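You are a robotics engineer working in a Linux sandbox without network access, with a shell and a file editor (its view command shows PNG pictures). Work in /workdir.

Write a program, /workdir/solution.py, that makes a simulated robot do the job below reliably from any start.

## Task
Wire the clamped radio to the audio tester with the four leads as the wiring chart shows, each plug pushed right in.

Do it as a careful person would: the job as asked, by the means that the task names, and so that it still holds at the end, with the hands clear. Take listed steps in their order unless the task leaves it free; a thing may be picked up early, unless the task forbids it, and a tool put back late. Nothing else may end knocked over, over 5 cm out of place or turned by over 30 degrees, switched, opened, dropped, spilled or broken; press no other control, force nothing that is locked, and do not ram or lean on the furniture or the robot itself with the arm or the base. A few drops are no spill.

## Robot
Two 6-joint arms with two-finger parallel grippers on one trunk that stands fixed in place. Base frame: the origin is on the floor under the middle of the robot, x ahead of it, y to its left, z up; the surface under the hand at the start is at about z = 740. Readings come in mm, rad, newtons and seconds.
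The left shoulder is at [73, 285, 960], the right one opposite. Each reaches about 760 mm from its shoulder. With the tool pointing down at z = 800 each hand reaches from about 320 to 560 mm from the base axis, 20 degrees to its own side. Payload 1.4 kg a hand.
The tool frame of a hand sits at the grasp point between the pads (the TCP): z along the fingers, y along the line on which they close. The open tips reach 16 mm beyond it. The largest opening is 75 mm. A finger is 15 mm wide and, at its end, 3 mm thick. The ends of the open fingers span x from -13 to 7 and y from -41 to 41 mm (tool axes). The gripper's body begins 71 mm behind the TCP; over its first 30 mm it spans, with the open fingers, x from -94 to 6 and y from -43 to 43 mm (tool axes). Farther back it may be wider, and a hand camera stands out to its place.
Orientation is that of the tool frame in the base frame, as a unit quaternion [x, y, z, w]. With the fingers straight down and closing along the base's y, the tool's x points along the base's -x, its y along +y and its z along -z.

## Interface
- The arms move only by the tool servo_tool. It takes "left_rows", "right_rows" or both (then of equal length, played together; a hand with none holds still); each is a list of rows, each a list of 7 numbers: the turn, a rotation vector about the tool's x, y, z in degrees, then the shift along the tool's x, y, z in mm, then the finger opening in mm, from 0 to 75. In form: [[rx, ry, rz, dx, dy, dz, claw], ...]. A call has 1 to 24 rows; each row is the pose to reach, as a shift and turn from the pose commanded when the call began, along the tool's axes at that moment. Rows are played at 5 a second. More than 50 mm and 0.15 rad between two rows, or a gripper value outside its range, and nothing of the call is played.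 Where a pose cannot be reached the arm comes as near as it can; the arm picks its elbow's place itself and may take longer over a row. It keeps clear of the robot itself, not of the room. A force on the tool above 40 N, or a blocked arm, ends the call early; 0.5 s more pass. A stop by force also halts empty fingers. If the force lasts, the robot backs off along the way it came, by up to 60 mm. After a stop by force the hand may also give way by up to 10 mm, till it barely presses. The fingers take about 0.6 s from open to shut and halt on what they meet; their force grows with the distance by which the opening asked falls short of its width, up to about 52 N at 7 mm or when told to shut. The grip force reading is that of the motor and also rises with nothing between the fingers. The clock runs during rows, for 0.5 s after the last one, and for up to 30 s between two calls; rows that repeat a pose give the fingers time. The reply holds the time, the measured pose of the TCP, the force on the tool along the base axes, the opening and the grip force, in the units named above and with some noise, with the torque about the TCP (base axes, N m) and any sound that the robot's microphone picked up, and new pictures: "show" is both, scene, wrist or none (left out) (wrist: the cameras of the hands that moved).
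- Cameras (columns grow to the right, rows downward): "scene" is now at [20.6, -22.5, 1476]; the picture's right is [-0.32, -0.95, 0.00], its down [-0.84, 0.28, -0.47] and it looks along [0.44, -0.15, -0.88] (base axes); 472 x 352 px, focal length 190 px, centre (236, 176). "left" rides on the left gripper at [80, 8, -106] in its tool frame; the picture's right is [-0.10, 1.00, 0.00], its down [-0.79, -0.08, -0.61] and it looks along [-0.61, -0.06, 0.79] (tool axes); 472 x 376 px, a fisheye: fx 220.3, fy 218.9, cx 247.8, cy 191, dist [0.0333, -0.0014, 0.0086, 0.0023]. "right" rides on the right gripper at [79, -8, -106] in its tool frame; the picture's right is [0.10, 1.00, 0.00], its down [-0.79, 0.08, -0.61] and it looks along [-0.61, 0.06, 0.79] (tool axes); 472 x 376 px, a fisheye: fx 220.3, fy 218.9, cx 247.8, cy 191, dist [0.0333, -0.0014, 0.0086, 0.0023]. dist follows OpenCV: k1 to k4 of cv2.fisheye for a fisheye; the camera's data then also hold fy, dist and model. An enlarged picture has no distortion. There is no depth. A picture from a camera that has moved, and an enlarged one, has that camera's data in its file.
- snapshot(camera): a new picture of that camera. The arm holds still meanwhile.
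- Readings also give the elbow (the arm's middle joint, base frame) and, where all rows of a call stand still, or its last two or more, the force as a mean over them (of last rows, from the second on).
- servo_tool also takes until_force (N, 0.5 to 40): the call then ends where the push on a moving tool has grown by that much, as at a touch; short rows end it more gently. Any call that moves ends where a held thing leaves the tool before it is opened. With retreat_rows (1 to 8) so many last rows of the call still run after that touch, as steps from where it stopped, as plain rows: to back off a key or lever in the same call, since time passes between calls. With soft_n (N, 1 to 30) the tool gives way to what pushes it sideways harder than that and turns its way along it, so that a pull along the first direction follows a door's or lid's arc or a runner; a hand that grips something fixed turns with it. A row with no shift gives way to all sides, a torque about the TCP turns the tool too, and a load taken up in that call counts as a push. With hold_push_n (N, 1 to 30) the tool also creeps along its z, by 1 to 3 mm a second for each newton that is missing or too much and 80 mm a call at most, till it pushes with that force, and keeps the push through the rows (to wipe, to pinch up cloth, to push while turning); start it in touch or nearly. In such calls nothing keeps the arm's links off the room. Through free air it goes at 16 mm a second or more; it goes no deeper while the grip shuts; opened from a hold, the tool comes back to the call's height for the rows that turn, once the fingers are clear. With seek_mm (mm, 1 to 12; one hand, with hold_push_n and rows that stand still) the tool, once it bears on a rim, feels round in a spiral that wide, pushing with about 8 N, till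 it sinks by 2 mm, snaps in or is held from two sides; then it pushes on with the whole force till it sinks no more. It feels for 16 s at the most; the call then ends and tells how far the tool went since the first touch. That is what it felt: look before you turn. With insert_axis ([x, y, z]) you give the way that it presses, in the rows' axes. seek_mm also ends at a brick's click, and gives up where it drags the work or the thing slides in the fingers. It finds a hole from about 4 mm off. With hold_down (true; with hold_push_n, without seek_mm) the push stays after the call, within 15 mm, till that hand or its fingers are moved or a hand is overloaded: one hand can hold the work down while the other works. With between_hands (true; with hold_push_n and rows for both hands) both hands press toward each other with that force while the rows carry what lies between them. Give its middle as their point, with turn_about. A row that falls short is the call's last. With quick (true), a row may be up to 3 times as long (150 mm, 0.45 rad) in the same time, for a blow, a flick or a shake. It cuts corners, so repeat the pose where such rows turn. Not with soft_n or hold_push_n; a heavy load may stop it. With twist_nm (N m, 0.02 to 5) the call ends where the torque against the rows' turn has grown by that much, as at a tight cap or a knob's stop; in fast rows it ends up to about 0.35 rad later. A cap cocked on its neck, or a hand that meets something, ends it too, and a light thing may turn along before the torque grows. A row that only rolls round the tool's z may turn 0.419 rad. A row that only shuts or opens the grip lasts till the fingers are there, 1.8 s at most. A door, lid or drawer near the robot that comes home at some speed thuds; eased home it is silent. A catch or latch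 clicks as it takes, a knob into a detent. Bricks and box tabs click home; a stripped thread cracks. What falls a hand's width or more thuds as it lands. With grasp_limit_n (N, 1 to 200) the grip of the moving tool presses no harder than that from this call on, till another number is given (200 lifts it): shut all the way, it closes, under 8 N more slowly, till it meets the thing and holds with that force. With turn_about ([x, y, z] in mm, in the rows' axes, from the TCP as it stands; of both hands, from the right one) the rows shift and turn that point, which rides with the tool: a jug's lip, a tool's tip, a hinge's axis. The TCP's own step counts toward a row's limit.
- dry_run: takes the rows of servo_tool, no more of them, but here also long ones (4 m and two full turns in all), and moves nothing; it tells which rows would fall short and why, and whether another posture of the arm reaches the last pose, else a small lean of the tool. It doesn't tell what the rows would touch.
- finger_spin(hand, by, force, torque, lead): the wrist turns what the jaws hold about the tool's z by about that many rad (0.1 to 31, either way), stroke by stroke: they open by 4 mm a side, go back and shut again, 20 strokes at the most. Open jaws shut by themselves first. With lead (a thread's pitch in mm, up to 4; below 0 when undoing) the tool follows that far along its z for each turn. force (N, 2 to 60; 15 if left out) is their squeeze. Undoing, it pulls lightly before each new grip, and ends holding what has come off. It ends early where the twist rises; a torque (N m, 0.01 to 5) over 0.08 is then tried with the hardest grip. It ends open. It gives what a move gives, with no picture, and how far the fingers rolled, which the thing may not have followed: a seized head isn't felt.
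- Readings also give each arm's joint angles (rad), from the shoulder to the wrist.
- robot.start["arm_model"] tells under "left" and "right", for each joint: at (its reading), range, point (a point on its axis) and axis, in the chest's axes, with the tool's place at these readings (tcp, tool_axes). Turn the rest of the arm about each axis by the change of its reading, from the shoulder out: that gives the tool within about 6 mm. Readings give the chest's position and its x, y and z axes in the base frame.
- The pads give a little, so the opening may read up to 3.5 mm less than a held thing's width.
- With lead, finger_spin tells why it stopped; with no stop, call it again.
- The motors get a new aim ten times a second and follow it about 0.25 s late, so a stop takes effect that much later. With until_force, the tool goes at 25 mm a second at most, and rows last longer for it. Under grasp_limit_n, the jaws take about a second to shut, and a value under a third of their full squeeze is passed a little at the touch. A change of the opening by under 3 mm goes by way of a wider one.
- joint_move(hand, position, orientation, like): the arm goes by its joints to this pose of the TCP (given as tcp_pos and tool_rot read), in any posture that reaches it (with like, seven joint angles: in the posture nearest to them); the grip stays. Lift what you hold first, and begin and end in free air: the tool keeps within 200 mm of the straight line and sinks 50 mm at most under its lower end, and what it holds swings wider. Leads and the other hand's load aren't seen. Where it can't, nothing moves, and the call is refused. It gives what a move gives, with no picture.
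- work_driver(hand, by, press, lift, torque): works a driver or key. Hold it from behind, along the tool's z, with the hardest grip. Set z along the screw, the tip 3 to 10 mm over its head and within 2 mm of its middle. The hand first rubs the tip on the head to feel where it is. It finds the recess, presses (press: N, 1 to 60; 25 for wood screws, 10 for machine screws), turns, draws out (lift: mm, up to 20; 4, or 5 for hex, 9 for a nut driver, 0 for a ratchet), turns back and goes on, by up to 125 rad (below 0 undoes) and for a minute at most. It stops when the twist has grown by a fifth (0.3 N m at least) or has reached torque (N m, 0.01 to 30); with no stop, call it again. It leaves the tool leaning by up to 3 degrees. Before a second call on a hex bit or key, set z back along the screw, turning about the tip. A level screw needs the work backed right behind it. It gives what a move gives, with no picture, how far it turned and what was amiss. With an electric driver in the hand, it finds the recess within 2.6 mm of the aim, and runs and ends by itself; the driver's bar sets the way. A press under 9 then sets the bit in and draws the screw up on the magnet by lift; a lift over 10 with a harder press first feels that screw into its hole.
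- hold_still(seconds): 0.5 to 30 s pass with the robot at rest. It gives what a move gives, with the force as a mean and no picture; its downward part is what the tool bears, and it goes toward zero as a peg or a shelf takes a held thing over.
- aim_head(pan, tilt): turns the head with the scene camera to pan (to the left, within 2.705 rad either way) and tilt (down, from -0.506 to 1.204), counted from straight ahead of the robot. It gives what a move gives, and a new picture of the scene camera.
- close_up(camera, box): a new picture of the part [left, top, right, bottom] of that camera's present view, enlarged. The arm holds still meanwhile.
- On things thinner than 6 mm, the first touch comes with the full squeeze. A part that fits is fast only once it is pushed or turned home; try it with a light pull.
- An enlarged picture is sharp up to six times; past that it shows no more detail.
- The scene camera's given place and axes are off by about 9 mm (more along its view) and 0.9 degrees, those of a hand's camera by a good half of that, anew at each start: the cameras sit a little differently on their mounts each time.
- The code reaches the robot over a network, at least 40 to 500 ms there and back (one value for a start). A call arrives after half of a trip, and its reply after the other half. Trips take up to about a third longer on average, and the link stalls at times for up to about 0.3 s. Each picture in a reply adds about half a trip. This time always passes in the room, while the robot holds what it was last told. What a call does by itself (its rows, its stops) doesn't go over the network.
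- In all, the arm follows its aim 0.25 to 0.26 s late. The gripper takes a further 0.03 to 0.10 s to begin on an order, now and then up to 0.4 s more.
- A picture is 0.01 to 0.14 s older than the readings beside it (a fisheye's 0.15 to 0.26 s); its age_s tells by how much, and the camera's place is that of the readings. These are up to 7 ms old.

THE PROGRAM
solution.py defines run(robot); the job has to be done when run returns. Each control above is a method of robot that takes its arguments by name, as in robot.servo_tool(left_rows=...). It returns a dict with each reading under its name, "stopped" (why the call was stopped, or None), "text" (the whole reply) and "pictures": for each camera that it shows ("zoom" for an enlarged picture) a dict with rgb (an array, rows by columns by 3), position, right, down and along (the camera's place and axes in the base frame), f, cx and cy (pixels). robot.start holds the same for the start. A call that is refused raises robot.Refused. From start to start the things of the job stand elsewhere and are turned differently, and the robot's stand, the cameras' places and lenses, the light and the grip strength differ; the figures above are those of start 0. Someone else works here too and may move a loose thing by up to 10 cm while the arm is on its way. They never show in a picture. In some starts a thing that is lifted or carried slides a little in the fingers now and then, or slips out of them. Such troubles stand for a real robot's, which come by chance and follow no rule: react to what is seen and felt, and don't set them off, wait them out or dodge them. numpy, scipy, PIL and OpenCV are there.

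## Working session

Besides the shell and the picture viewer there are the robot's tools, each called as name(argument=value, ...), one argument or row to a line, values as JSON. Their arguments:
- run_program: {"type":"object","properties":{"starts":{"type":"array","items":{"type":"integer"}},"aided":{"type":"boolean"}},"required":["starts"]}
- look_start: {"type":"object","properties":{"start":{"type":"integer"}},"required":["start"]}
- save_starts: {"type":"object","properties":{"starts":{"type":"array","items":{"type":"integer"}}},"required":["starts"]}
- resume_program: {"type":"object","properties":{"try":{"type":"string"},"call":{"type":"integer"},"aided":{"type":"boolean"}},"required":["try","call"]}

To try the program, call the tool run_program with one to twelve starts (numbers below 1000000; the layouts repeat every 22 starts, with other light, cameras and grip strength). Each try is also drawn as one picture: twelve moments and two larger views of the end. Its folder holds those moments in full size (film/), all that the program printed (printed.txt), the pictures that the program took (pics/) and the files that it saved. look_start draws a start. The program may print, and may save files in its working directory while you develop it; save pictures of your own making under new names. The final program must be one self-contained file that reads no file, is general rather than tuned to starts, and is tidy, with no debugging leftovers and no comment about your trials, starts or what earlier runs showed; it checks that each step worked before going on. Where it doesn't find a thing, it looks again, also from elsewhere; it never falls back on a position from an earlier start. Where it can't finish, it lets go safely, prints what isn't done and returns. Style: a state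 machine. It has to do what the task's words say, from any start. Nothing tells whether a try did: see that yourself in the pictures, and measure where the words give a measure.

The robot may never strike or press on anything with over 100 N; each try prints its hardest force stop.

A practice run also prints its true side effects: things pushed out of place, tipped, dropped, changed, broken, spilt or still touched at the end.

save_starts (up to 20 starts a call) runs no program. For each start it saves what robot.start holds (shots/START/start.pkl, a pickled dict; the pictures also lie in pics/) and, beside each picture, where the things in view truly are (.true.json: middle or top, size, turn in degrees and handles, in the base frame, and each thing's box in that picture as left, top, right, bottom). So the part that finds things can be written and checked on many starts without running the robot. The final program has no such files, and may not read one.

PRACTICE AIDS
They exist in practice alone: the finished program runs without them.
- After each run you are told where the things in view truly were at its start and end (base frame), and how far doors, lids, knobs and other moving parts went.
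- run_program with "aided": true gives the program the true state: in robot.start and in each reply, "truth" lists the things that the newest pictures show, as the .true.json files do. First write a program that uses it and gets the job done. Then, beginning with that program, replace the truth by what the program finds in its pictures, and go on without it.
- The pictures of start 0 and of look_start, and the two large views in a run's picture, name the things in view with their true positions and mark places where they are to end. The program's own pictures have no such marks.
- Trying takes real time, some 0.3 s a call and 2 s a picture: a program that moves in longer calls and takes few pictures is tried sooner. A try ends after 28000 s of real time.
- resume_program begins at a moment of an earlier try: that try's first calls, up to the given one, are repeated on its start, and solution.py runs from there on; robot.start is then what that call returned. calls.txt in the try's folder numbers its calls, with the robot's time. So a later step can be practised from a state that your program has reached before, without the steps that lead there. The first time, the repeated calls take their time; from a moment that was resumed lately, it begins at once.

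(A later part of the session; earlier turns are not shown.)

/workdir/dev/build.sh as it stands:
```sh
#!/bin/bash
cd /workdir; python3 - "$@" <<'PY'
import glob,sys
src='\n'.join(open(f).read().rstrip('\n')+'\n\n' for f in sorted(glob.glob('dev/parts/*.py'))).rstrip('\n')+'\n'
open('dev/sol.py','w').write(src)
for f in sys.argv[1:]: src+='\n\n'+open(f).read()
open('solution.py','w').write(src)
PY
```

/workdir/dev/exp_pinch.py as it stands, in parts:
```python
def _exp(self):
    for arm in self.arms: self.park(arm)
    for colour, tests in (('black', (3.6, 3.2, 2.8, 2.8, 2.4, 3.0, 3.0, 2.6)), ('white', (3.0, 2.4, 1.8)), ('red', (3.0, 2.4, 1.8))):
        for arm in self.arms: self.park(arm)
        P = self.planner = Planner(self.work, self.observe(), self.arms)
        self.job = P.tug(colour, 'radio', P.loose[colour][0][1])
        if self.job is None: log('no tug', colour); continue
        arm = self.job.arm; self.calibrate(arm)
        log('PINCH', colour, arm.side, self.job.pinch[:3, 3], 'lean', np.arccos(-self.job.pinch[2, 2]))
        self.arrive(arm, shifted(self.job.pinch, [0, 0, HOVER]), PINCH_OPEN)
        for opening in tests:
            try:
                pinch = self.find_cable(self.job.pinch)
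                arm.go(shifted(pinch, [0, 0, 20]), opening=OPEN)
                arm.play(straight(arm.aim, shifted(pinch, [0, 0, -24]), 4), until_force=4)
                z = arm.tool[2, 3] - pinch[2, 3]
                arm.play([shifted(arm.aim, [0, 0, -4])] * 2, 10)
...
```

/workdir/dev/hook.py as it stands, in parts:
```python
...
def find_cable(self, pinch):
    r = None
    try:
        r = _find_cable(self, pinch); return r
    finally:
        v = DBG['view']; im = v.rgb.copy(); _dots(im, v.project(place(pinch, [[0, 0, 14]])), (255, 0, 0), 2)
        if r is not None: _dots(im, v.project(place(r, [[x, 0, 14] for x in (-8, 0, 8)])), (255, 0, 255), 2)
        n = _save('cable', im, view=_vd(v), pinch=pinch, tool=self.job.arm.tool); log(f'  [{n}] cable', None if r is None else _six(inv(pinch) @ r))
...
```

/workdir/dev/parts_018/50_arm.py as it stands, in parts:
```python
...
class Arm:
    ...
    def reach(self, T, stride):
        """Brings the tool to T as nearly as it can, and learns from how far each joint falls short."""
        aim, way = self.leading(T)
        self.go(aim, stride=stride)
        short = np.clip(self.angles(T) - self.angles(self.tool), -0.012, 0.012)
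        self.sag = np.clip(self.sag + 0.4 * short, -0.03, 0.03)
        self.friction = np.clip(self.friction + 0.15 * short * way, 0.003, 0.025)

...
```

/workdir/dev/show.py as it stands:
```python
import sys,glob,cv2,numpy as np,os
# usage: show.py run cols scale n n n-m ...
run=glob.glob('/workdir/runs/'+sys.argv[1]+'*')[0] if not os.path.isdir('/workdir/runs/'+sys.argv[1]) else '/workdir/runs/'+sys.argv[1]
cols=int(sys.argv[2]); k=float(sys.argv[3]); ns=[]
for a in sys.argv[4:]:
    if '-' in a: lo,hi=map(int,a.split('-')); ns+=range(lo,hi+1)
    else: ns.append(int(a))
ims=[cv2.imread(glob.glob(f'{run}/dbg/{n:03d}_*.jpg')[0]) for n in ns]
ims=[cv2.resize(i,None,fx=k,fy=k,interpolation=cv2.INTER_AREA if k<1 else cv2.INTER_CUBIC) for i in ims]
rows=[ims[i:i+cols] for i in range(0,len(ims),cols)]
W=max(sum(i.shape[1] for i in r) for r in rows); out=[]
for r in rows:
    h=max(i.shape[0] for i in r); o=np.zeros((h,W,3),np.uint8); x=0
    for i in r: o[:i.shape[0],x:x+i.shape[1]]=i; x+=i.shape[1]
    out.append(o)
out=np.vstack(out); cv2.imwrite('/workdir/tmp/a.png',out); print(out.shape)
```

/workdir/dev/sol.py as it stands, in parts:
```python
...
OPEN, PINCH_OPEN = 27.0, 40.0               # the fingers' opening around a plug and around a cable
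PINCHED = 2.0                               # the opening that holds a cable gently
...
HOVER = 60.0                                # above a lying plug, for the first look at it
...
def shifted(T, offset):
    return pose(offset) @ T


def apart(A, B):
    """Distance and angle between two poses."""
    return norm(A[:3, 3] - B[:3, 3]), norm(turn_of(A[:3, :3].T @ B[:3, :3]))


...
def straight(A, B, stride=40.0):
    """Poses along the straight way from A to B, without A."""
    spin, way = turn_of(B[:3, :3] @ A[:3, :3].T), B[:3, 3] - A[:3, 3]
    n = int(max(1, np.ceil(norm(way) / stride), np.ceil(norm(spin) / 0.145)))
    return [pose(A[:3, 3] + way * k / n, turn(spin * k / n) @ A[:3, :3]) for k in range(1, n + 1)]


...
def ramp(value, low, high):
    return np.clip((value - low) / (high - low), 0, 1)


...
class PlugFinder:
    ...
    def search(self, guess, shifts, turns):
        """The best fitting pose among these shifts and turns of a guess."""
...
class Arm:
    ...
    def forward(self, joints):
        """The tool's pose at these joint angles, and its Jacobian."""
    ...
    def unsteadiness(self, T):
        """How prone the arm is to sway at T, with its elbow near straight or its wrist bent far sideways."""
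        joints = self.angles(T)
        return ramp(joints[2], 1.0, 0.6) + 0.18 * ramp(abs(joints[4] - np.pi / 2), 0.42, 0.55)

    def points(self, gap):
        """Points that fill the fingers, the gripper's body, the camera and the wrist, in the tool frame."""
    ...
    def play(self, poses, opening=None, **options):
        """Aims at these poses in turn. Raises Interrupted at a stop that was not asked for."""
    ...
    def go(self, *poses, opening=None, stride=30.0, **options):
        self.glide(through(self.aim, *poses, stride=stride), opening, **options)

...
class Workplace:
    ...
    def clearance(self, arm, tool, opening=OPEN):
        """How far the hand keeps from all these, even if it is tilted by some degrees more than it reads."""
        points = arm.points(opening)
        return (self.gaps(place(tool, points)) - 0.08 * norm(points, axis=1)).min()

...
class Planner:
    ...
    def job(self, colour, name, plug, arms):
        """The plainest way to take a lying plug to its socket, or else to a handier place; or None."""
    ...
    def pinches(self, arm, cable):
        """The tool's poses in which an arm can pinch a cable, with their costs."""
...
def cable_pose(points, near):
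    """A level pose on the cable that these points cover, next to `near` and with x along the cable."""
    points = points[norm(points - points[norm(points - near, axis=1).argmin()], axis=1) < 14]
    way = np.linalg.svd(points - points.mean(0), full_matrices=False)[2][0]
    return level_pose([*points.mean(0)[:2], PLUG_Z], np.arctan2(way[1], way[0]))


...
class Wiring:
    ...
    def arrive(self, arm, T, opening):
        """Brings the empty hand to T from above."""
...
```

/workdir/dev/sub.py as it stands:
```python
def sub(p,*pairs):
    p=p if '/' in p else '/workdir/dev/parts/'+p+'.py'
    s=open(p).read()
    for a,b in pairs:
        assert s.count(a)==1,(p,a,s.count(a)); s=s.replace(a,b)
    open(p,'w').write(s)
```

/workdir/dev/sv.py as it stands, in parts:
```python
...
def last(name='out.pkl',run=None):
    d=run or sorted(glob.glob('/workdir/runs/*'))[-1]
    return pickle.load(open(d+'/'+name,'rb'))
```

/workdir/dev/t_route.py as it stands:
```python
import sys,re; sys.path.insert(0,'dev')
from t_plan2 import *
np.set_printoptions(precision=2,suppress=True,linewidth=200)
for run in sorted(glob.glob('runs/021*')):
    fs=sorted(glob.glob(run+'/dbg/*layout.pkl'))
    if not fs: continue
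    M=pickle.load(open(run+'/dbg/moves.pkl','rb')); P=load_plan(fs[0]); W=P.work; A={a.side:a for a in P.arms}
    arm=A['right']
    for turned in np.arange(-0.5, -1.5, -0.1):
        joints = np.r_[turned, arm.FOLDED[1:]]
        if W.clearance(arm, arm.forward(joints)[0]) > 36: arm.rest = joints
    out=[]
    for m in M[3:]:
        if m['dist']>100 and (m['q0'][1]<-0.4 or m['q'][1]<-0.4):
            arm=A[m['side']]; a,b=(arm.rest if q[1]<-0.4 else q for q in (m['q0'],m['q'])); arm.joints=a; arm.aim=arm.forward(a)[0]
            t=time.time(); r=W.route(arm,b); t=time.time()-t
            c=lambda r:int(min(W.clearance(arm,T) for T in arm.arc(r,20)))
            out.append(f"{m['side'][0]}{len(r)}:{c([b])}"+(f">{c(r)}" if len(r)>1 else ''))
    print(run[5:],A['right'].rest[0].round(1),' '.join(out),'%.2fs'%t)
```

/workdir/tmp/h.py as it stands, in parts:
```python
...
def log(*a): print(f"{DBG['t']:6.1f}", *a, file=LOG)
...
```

```bash
cd /workdir && python3 - <<'E'
import cv2,numpy as np,glob
a=[cv2.imread(sorted(glob.glob(f'/workdir/runs/{r}/film/*'))[-1]) for r in ('022_start70','021_start80')]
cv2.imwrite('/workdir/tmp/a.png',cv2.resize(np.hstack(a),None,fx=1.5,fy=1.5,interpolation=cv2.INTER_CUBIC))
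E
tail -5 runs/022_start70/calls.txt; tail -5 runs/021_start80/calls.txt
```

```text
190 229.7 s servo_tool
191 231.3 s servo_tool
192 232.2 s servo_tool
193 233.2 s servo_tool
194 234.6 s servo_tool
456 641.6 s close_up
457 641.7 s close_up
458 641.8 s close_up
459 641.9 s close_up
460 642.0 s close_up
```

View /workdir/tmp/a.png

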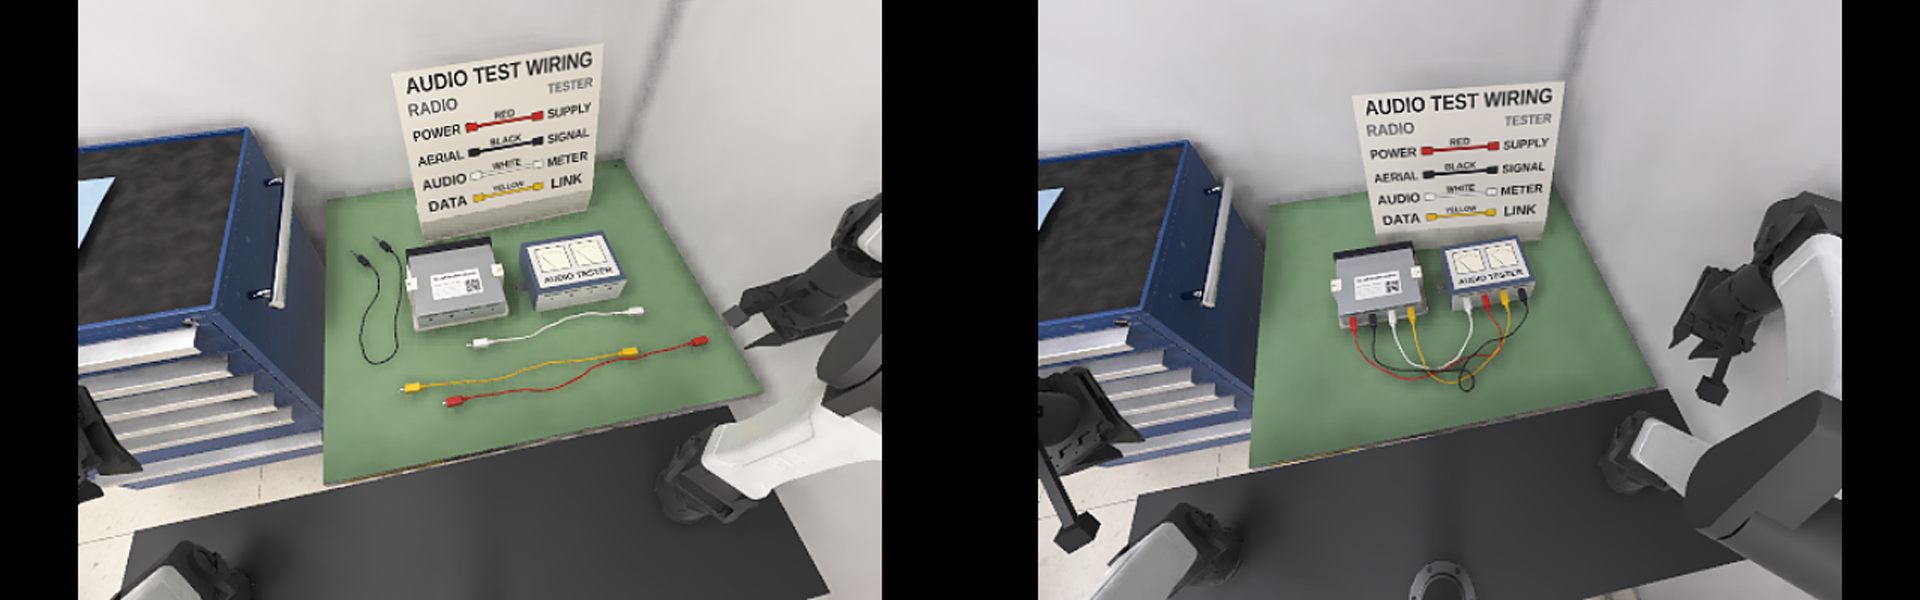

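View /workdir/runs/022_start70/film.png

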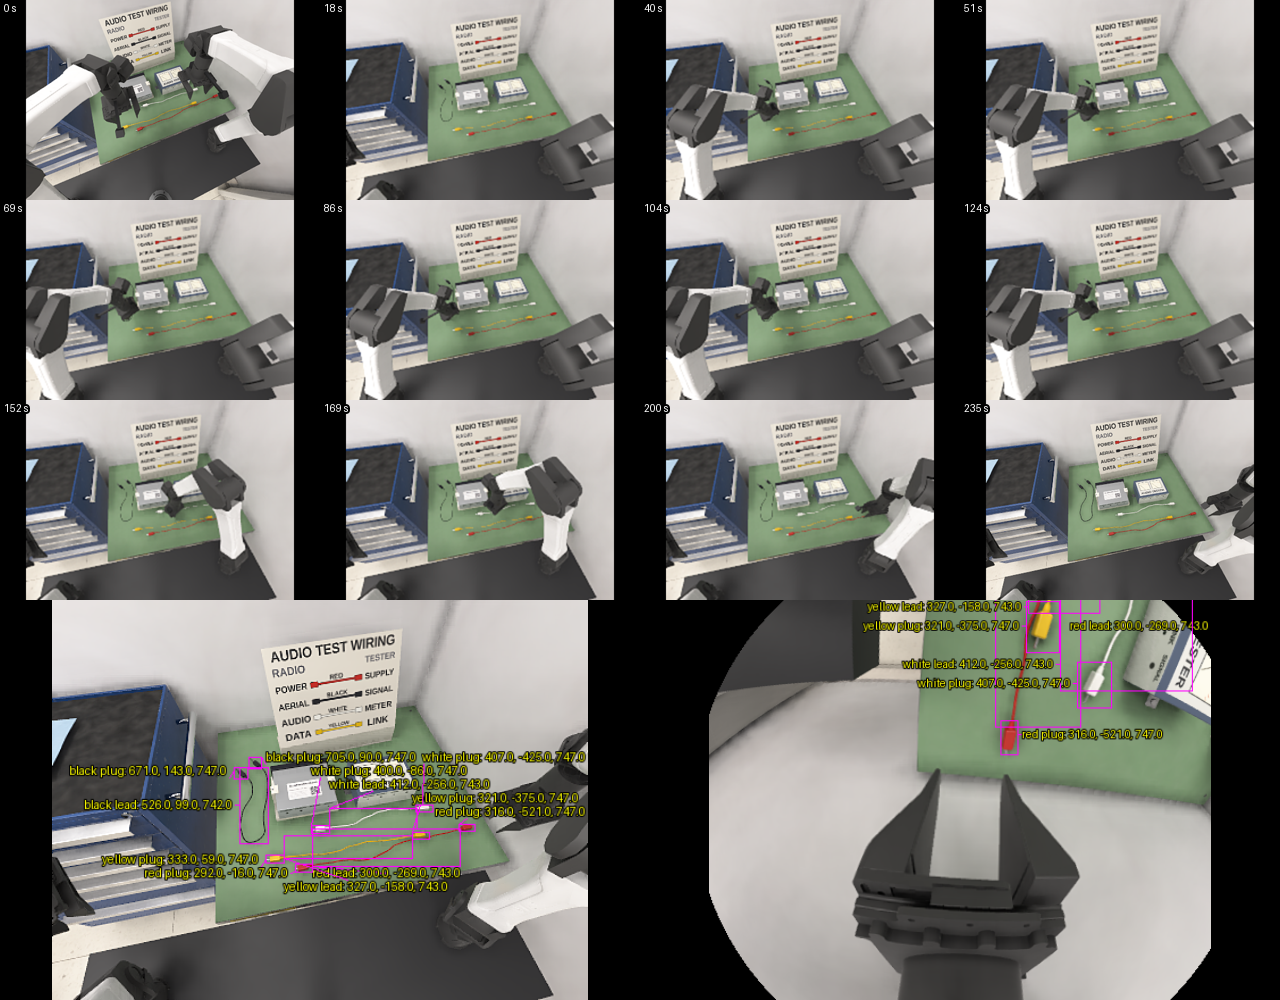

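```bash
cd /workdir && grep -E "PINCH|TEST|FAIL" runs/022_start76/log.txt | tail -12 | cut -c1-170; python3 - <<'E'
import re,collections
S=collections.defaultdict(collections.Counter)
for s in (70,82,91,76):
    for l in open(f'/workdir/runs/022_start{s}/log.txt'):
        m=re.search(r'TEST ([\d.]+) z ([-\d.]+) \[(.*)\] \d+',l)
        if m:
            z=float(m[2]); last=re.findall(r'\(([\d.]+), ([-\d.]+)\)',m[3])[-1]
            k='high' if z>6.5 else ('left' if 'stopped' in m[3] else 'ok')+('' if float(last[1])>1.2 else '-empty')
            S[float(m[1])][k]+=1
for o in sorted(S): print(o,dict(S[o]))
E
n=$(grep TEST runs/022_start76/log.txt | tail -1 | awk '{print $NF}'); python3 dev/show.py 022_start76 6 0.7 $((n-17))-$n
```

```text
3087.3   TEST 2.6 z 1.9 [(3.4, 4.5), (3.4, 3.9), (3.4, 4.0)] 372
3097.6 PINCH white right [ 464.9 -482.9  756. ] lean 1.4901161193847656e-08
3108.5 PINCH black left [548.8  50.4 756. ] lean 0.45000000000000007
3130.4   TEST 3.6 z 4.1 [(3.4, 2.8), (3.4, 2.8), (3.4, 2.8)] 374
3143.0   TEST 3.2 z 6.4 [(2.6, 0.1), (2.6, 0.0), (2.6, 0.0)] 376
3155.8   TEST 2.8 z 14.8 [(2.4, 0.1), (2.4, 0.1), (2.4, 0.1)] 378
3169.0   TEST 2.8 z 4.0 [(3.4, 3.0), (3.4, 3.3), (3.4, 3.4)] 380
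3182.4   TEST 2.4 z 4.2 [(2.4, 2.3), (2.4, 2.0), (2.4, 2.4)] 382
3195.5   TEST 3.0 z 4.0 [(3.1, 1.9), (3.1, 1.8), (3.1, 1.8)] 384
3199.8   FAIL the cable is not seen
3199.8   FAIL the cable is not seen
3206.3 PINCH white right [ 464.9 -483.   756. ] lean 0.0
1.8 {'ok': 1, 'left': 5}
2.4 {'ok': 16, 'left': 10, 'left-empty': 1, 'ok-empty': 1, 'high': 5}
2.6 {'ok': 20, 'left': 2, 'high': 4}
2.8 {'ok': 34, 'high': 16, 'left-empty': 2, 'ok-empty': 2}
3.0 {'ok': 47, 'high': 10, 'ok-empty': 2}
3.2 {'ok': 18, 'ok-empty': 4, 'high': 5}
3.6 {'ok': 4, 'ok-empty': 14, 'high': 9}
(990, 1980, 3)
```

View /workdir/tmp/a.png

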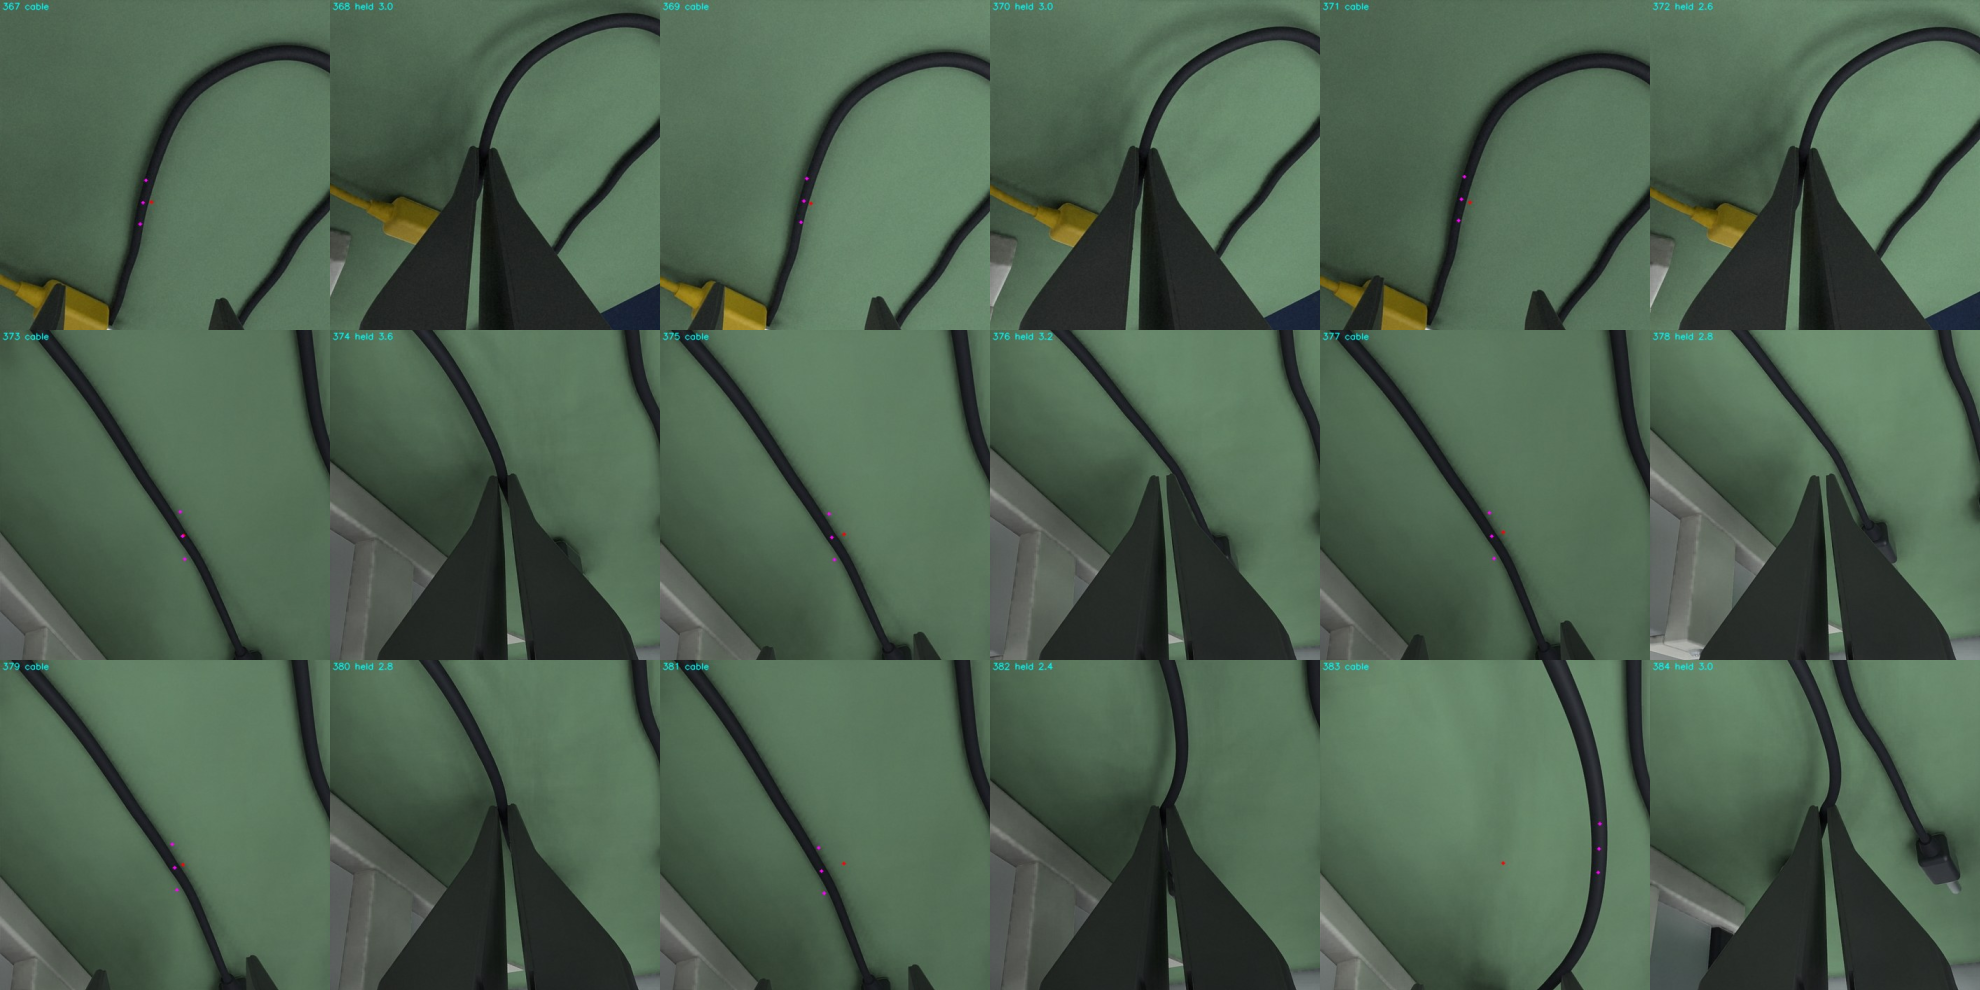

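```bash
cd /workdir && python3 - <<'E'
import sys; sys.path.insert(0,'dev')
from sub import sub
sub('00_head',("PINCHED = 2.0                               # the opening that holds a cable gently","PINCHED = 3.0                               # the opening that holds a cable without crushing it"))
sub('50_arm',('''        self.gap = reply[f"{side}_finger_gap"]
''','''        self.gap, self.squeeze = reply[f"{side}_finger_gap"], reply[f"{side}_grasp_force"]
'''),('''    def arc(self, postures, count):''','''    def touch_down(self, T):
        """Lowers the hand from above T till it bears on the mat; a stop well above T comes from the joints' friction."""
        for _ in range(4):
            self.play(straight(self.aim, shifted(T, [0, 0, -24]), 4), until_force=4)
            if self.tool[2, 3] < T[2, 3] + 6.5:
                break

    def arc(self, postures, count):'''))
sub('60_plan',('''        self.phantoms = [] ''','''        self.setbacks = []                  # the tool's poses for the grips of steps that failed
        self.phantoms = [] '''),
('''    spot: np.ndarray = None

''','''    spot: np.ndarray = None

    @property
    def tool(self):
        return self.plug @ self.hold.pose

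'''),
('''    """Pinch the cable with the tool at `pinch` and shift it by `pull`, to bring its plug within reach."""
    pinch: np.ndarray''','''    """Pinch the cable with the hand at `tool` and shift it by `pull`, to bring its plug within reach."""
    tool: np.ndarray'''),
('''    def route(self, arm, goal):''','''    def awkwardness(self, arm, tool):
        """The cost of gripping at a pose where the arm sways, or where a like grip has failed."""
        return 3 * arm.unsteadiness(tool) + sum((np.array(apart(tool, T)) < (25, 0.15)).all() for T in self.setbacks)

    def route(self, arm, goal):'''),
("ramp(self.clearance(arm, T), 28, -28) ** 2","ramp(self.clearance(arm, T), 70, -30) ** 2"),
("3 * arm.unsteadiness(tool), hold","self.work.awkwardness(arm, tool), hold"),
('''            free &= norm(points - points[k], axis=1) > 20
            for arm in self.arms:
                for cost, pinch in islice(self.pinches(arm, cable_pose(points, points[k])), 2):''','''            free &= norm(points - points[k], axis=1) > 30
            for arm in self.arms:
                for cost, pinch in sorted(self.pinches(arm, cable_pose(points, points[k])), key=lambda option: option[0])[:1]:'''),
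("product((0, 0.45, -0.45), (0.0, 0.25, 0.45))","product((0, 0.4, -0.4), (0.0, 0.25))"),
("yield 1.5 * abs(askew) + 5 * lean ** 2 + 3 * arm.unsteadiness(pinch), pinch","yield 1.5 * abs(askew) + lean + self.work.awkwardness(arm, pinch), pinch"),
)
sub('70_machine',('''        arm.play(straight(arm.aim, shifted(arm.aim, [0, 0, -36]), 4), until_force=3)
''','''        arm.touch_down(tool)
'''),('''        self.arrive(arm, shifted(self.job.pinch, [0, 0, HOVER]), PINCH_OPEN)
        pinch = self.find_cable(self.job.pinch)
        arm.go(shifted(pinch, [0, 0, 20]), opening=OPEN)
        arm.play(straight(arm.aim, shifted(pinch, [0, 0, -24]), 4), until_force=4)
''','''        self.arrive(arm, shifted(self.job.tool, [0, 0, HOVER]), PINCH_OPEN)
        pinch = self.find_cable(self.job.tool)
        arm.go(shifted(pinch, [0, 0, 20]), opening=OPEN)
        arm.touch_down(pinch)
'''),("        if not PINCHED + 0.5 < arm.gap < 9:","        if arm.squeeze < 1.2 or arm.gap > 9:"),
("shifted(job.plug @ job.hold.pose, [0, 0, HOVER])","shifted(job.tool, [0, 0, HOVER])"),
('''        self.work.failures[self.end] += 1
        try:''','''        self.work.failures[self.end] += 1
        self.work.setbacks.append(self.job.tool)
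        try:'''),
('''        for turned in np.arange(-0.5, -1.5, -0.1):
            joints = np.r_[turned, arm.FOLDED[1:]]
            if self.work.clearance(arm, arm.forward(joints)[0]) > 36:''','''        for turned in np.linspace(-0.6, -1.1, 6):
            joints = np.r_[turned, arm.FOLDED[1:]]
            if self.work.clearance(arm, arm.forward(joints)[0]) > 52:'''))
E
sed -i 's/job\.pinch/job.tool/g; s/j\.pinch/j.tool/g' dev/hook.py dev/t_plan2.py dev/t_tug.py dev/exp_pinch.py
sed -i 's/> 36: arm.rest/> 52: arm.rest/; s/np.arange(-0.5, -1.5, -0.1)/np.linspace(-0.6,-1.1,6)/' dev/t_route.py
bash dev/build.sh dev/hook.py; python3 dev/t_route.py; cat dev/t_tug.py
```

```text
021_start70 -1.1 r2:7>17 r1:50 r1:50 r2:36>41 r2:43>49 r2:32>59 r2:35>50 r1:56 r1:50 r2:27>49 r2:36>48 r1:52 r1:48 l2:15>61 l2:-40>34 r1:60 r1:25 l2:-11>63 l2:-17>57 l2:-14>60 l2:-20>53 l2:-13>55 l2:-20>51 l2:-10>63 l2:-17>56 l1:-36 l2:-23>54 l2:-27>55 l1:-21 l2:-12>57 l2:-20>55 l1:-24 l2:-22>61 l2:0>42 l1:-33 0.12s
021_start72 -0.8 r1:20 r1:50 r1:48 r2:46>54 r1:51 r1:50 r1:49 r1:51 r1:54 r1:54 r1:50 r1:50 r2:39>54 r2:45>52 l2:30>61 l2:3>41 l2:-29>56 l2:13>48 l2:-14>60 l2:17>48 r1:54 r2:42>52 0.11s
021_start80 -0.5 r1:33 r1:54 r1:40 r1:57 r1:57 r1:64 r1:47 l1:51 l1:17 r1:40 r1:54 r2:43>42 r1:56 r1:32 r1:39 l2:-7>43 l2:14>37 l2:47>64 l1:53 l2:4>64 l2:-1>61 l2:0>51 l2:0>37 l2:-4>26 l2:-8>25 l2:-5>26 l1:49 l2:17>51 l2:33>51 l2:33>45 l2:34>43 r1:34 0.12s
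021_start82 -1.1 r2:38>58 r1:59 r1:50 r2:48>61 r2:49>57 r2:47>61 r2:46>57 r1:57 r1:53 r2:27>51 r2:47>59 r1:61 r1:44 l2:20>62 l2:-39>37 l2:-18>-18 l1:-17 l2:-23>-23 l1:-17 l2:-23>-23 l1:-14 l1:-22 l1:-17 l2:-17>-17 l1:-21 l1:-21 0.12s
021_start91 -0.5 r1:3 r2:42>48 r1:48 r1:48 r1:41 r1:48 r1:47 r2:38>48 r1:48 r1:48 r1:42 r1:48 r1:48 l1:54 l2:-31>14 l2:-4>29 l2:-6>34 l2:-3>20 l2:37>44 l2:41>64 l2:45>64 l2:49>64 l2:49>62 l2:33>57 l2:22>22 r1:48 r1:23 l1:61 l1:59 l1:61 l1:53 l2:36>61 l2:11>64 l2:20>64 l2:19>64 l1:42 l1:44 l1:47 l1:47 l1:53 l1:48 0.12s
import sys; sys.path.insert(0,'/workdir/dev')
from t_plan2 import *
ims=[]
for a in sys.argv[1:]:
    r,n=a.split(':'); run=glob.glob('/workdir/runs/'+r+'*')[0]
    P=load_plan(f'{run}/dbg/{int(n):03d}_layout.pkl'); L=P.layout; last=[]
    st=L.strand
    def rec(*a,**k):
        r=st(*a,**k); last.append(r); return r
    L.strand=rec
    t=time.time(); j=P.choose(); print(a,tell(j),'%.1fs'%(time.time()-t))
    im=L.rgb.copy(); im[~L.seen]//=2
    if last:
        for p,x in zip(*last[-1][:2]):
            c=L.bench.cells(p).astype(int); im[c[1],c[0]]=(255,int(min(255,x/1.5)),0)
    pt=lambda T: tuple(int(x) for x in L.bench.cells(T[:3,3]))
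    if isinstance(j,Tug): cv2.arrowedLine(im,pt(j.tool),pt(shifted(j.tool,j.pull)),(0,255,255),1)
    elif j: cv2.circle(im,pt(j.plug),16,(0,255,255),1)
    im=cv2.resize(im[:,:300],(375,535)); cv2.putText(im,a,(3,13),0,.5,(0,255,255),1); ims.append(im)
while len(ims)%4: ims.append(ims[0]*0)
cv2.imwrite('tmp/a.png',np.vstack([np.hstack(ims[k:k+4]) for k in range(0,len(ims),4)])[:,:,::-1])
```

```bash
cd /workdir && grep -h "JOB tug" runs/020*/log.txt runs/021_start72/log.txt | cut -c1-80; python3 dev/t_tug.py 021_start70:66 021_start70:71 021_start82:66 021_start91:76 021_start80:81 021_start80:83 021_start80:85 021_start72:84
```

```text
 339.2 [79] JOB tug black left [517.6 228.6] by [-141.    51.3]
 463.2 [120] JOB tug black left [567.2 235.5] by [-150.    0.]
 385.6 [84] JOB tug black left [391.3 123.9] by [-55.   95.3]
021_start70:66 Tug 22.0 black radio left [540. 123.] by [-200.    0.] 1.7s
021_start70:71 Tug 22.0 black tester left [463. 101.] by [-141.   51.] 1.2s
021_start82:66 Tug 22.0 black radio left [539. 192.] by [-188.  -68.] 1.2s
021_start91:76 Tug 22.0 black tester left [547. 238.] by [-200.    0.] 0.9s
021_start80:81 Tug 22.0 black radio left [510. 234.] by [-141.   51.] 1.1s
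021_start80:83 Tug 22.0 black tester left [336. 224.] by [-84.  71.] 0.9s
021_start80:85 Tug 22.0 black tester left [450. 221.] by [-141.   51.] 1.0s
021_start72:84 Tug 22.0 black tester left [342. 137.] by [-35.  61.] 1.0s
```

View /workdir/tmp/a.png

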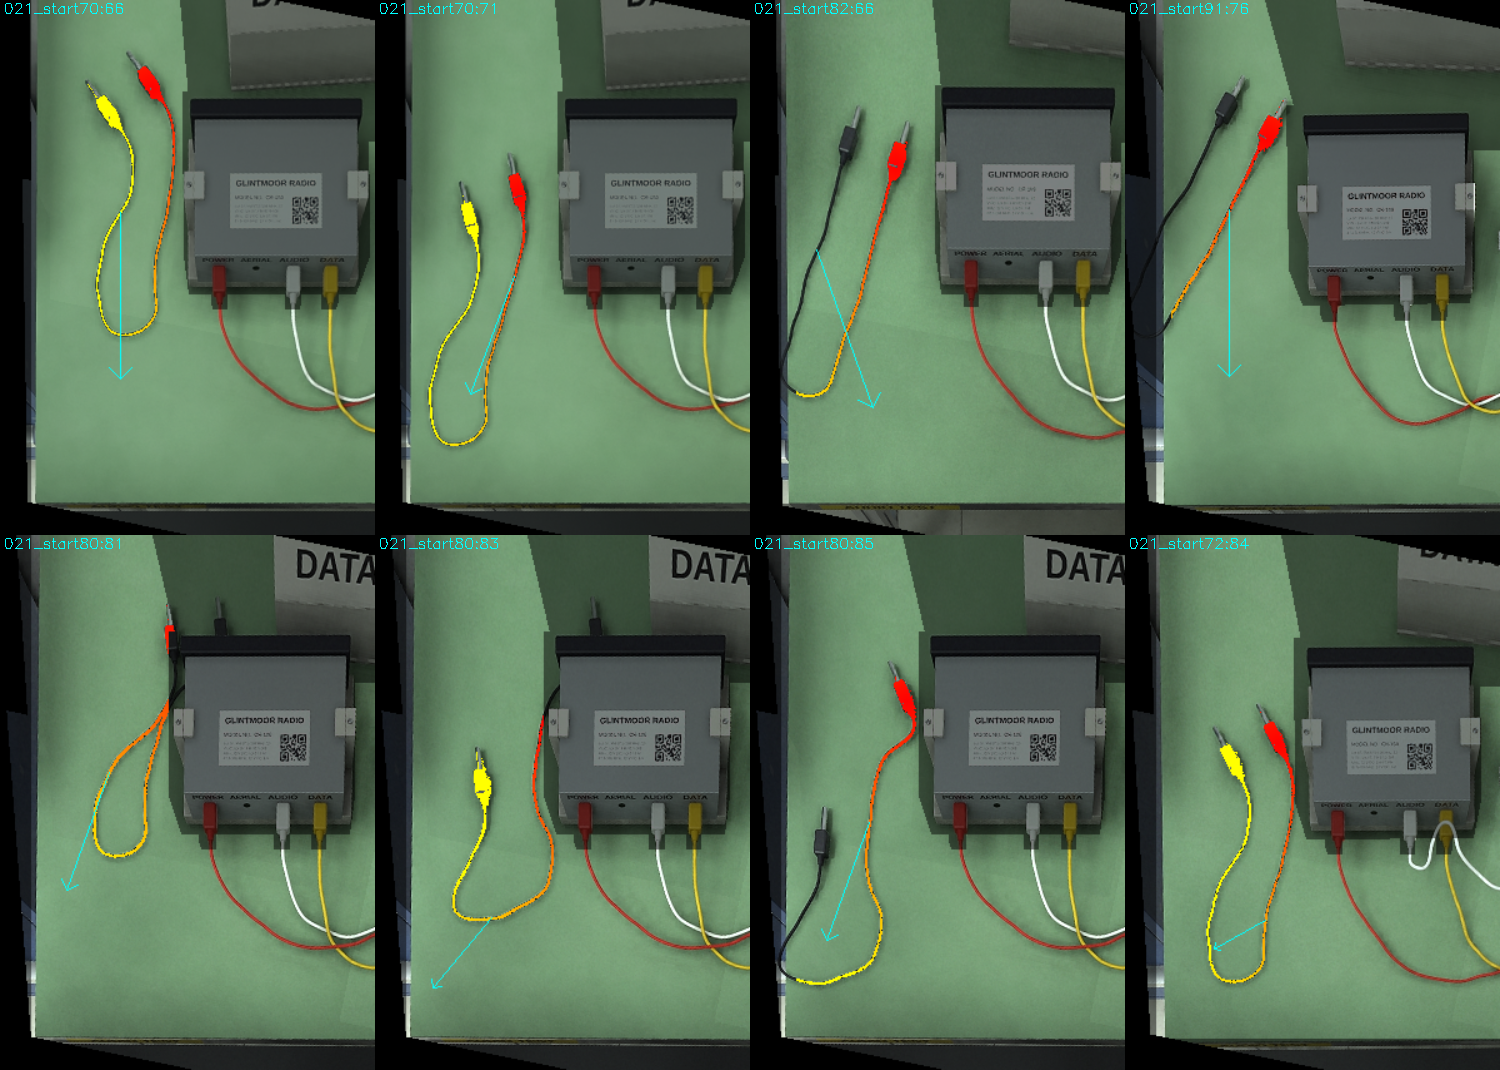

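```bash
cd /workdir && bash dev/build.sh dev/hook.py
```

```text
(no output)
```

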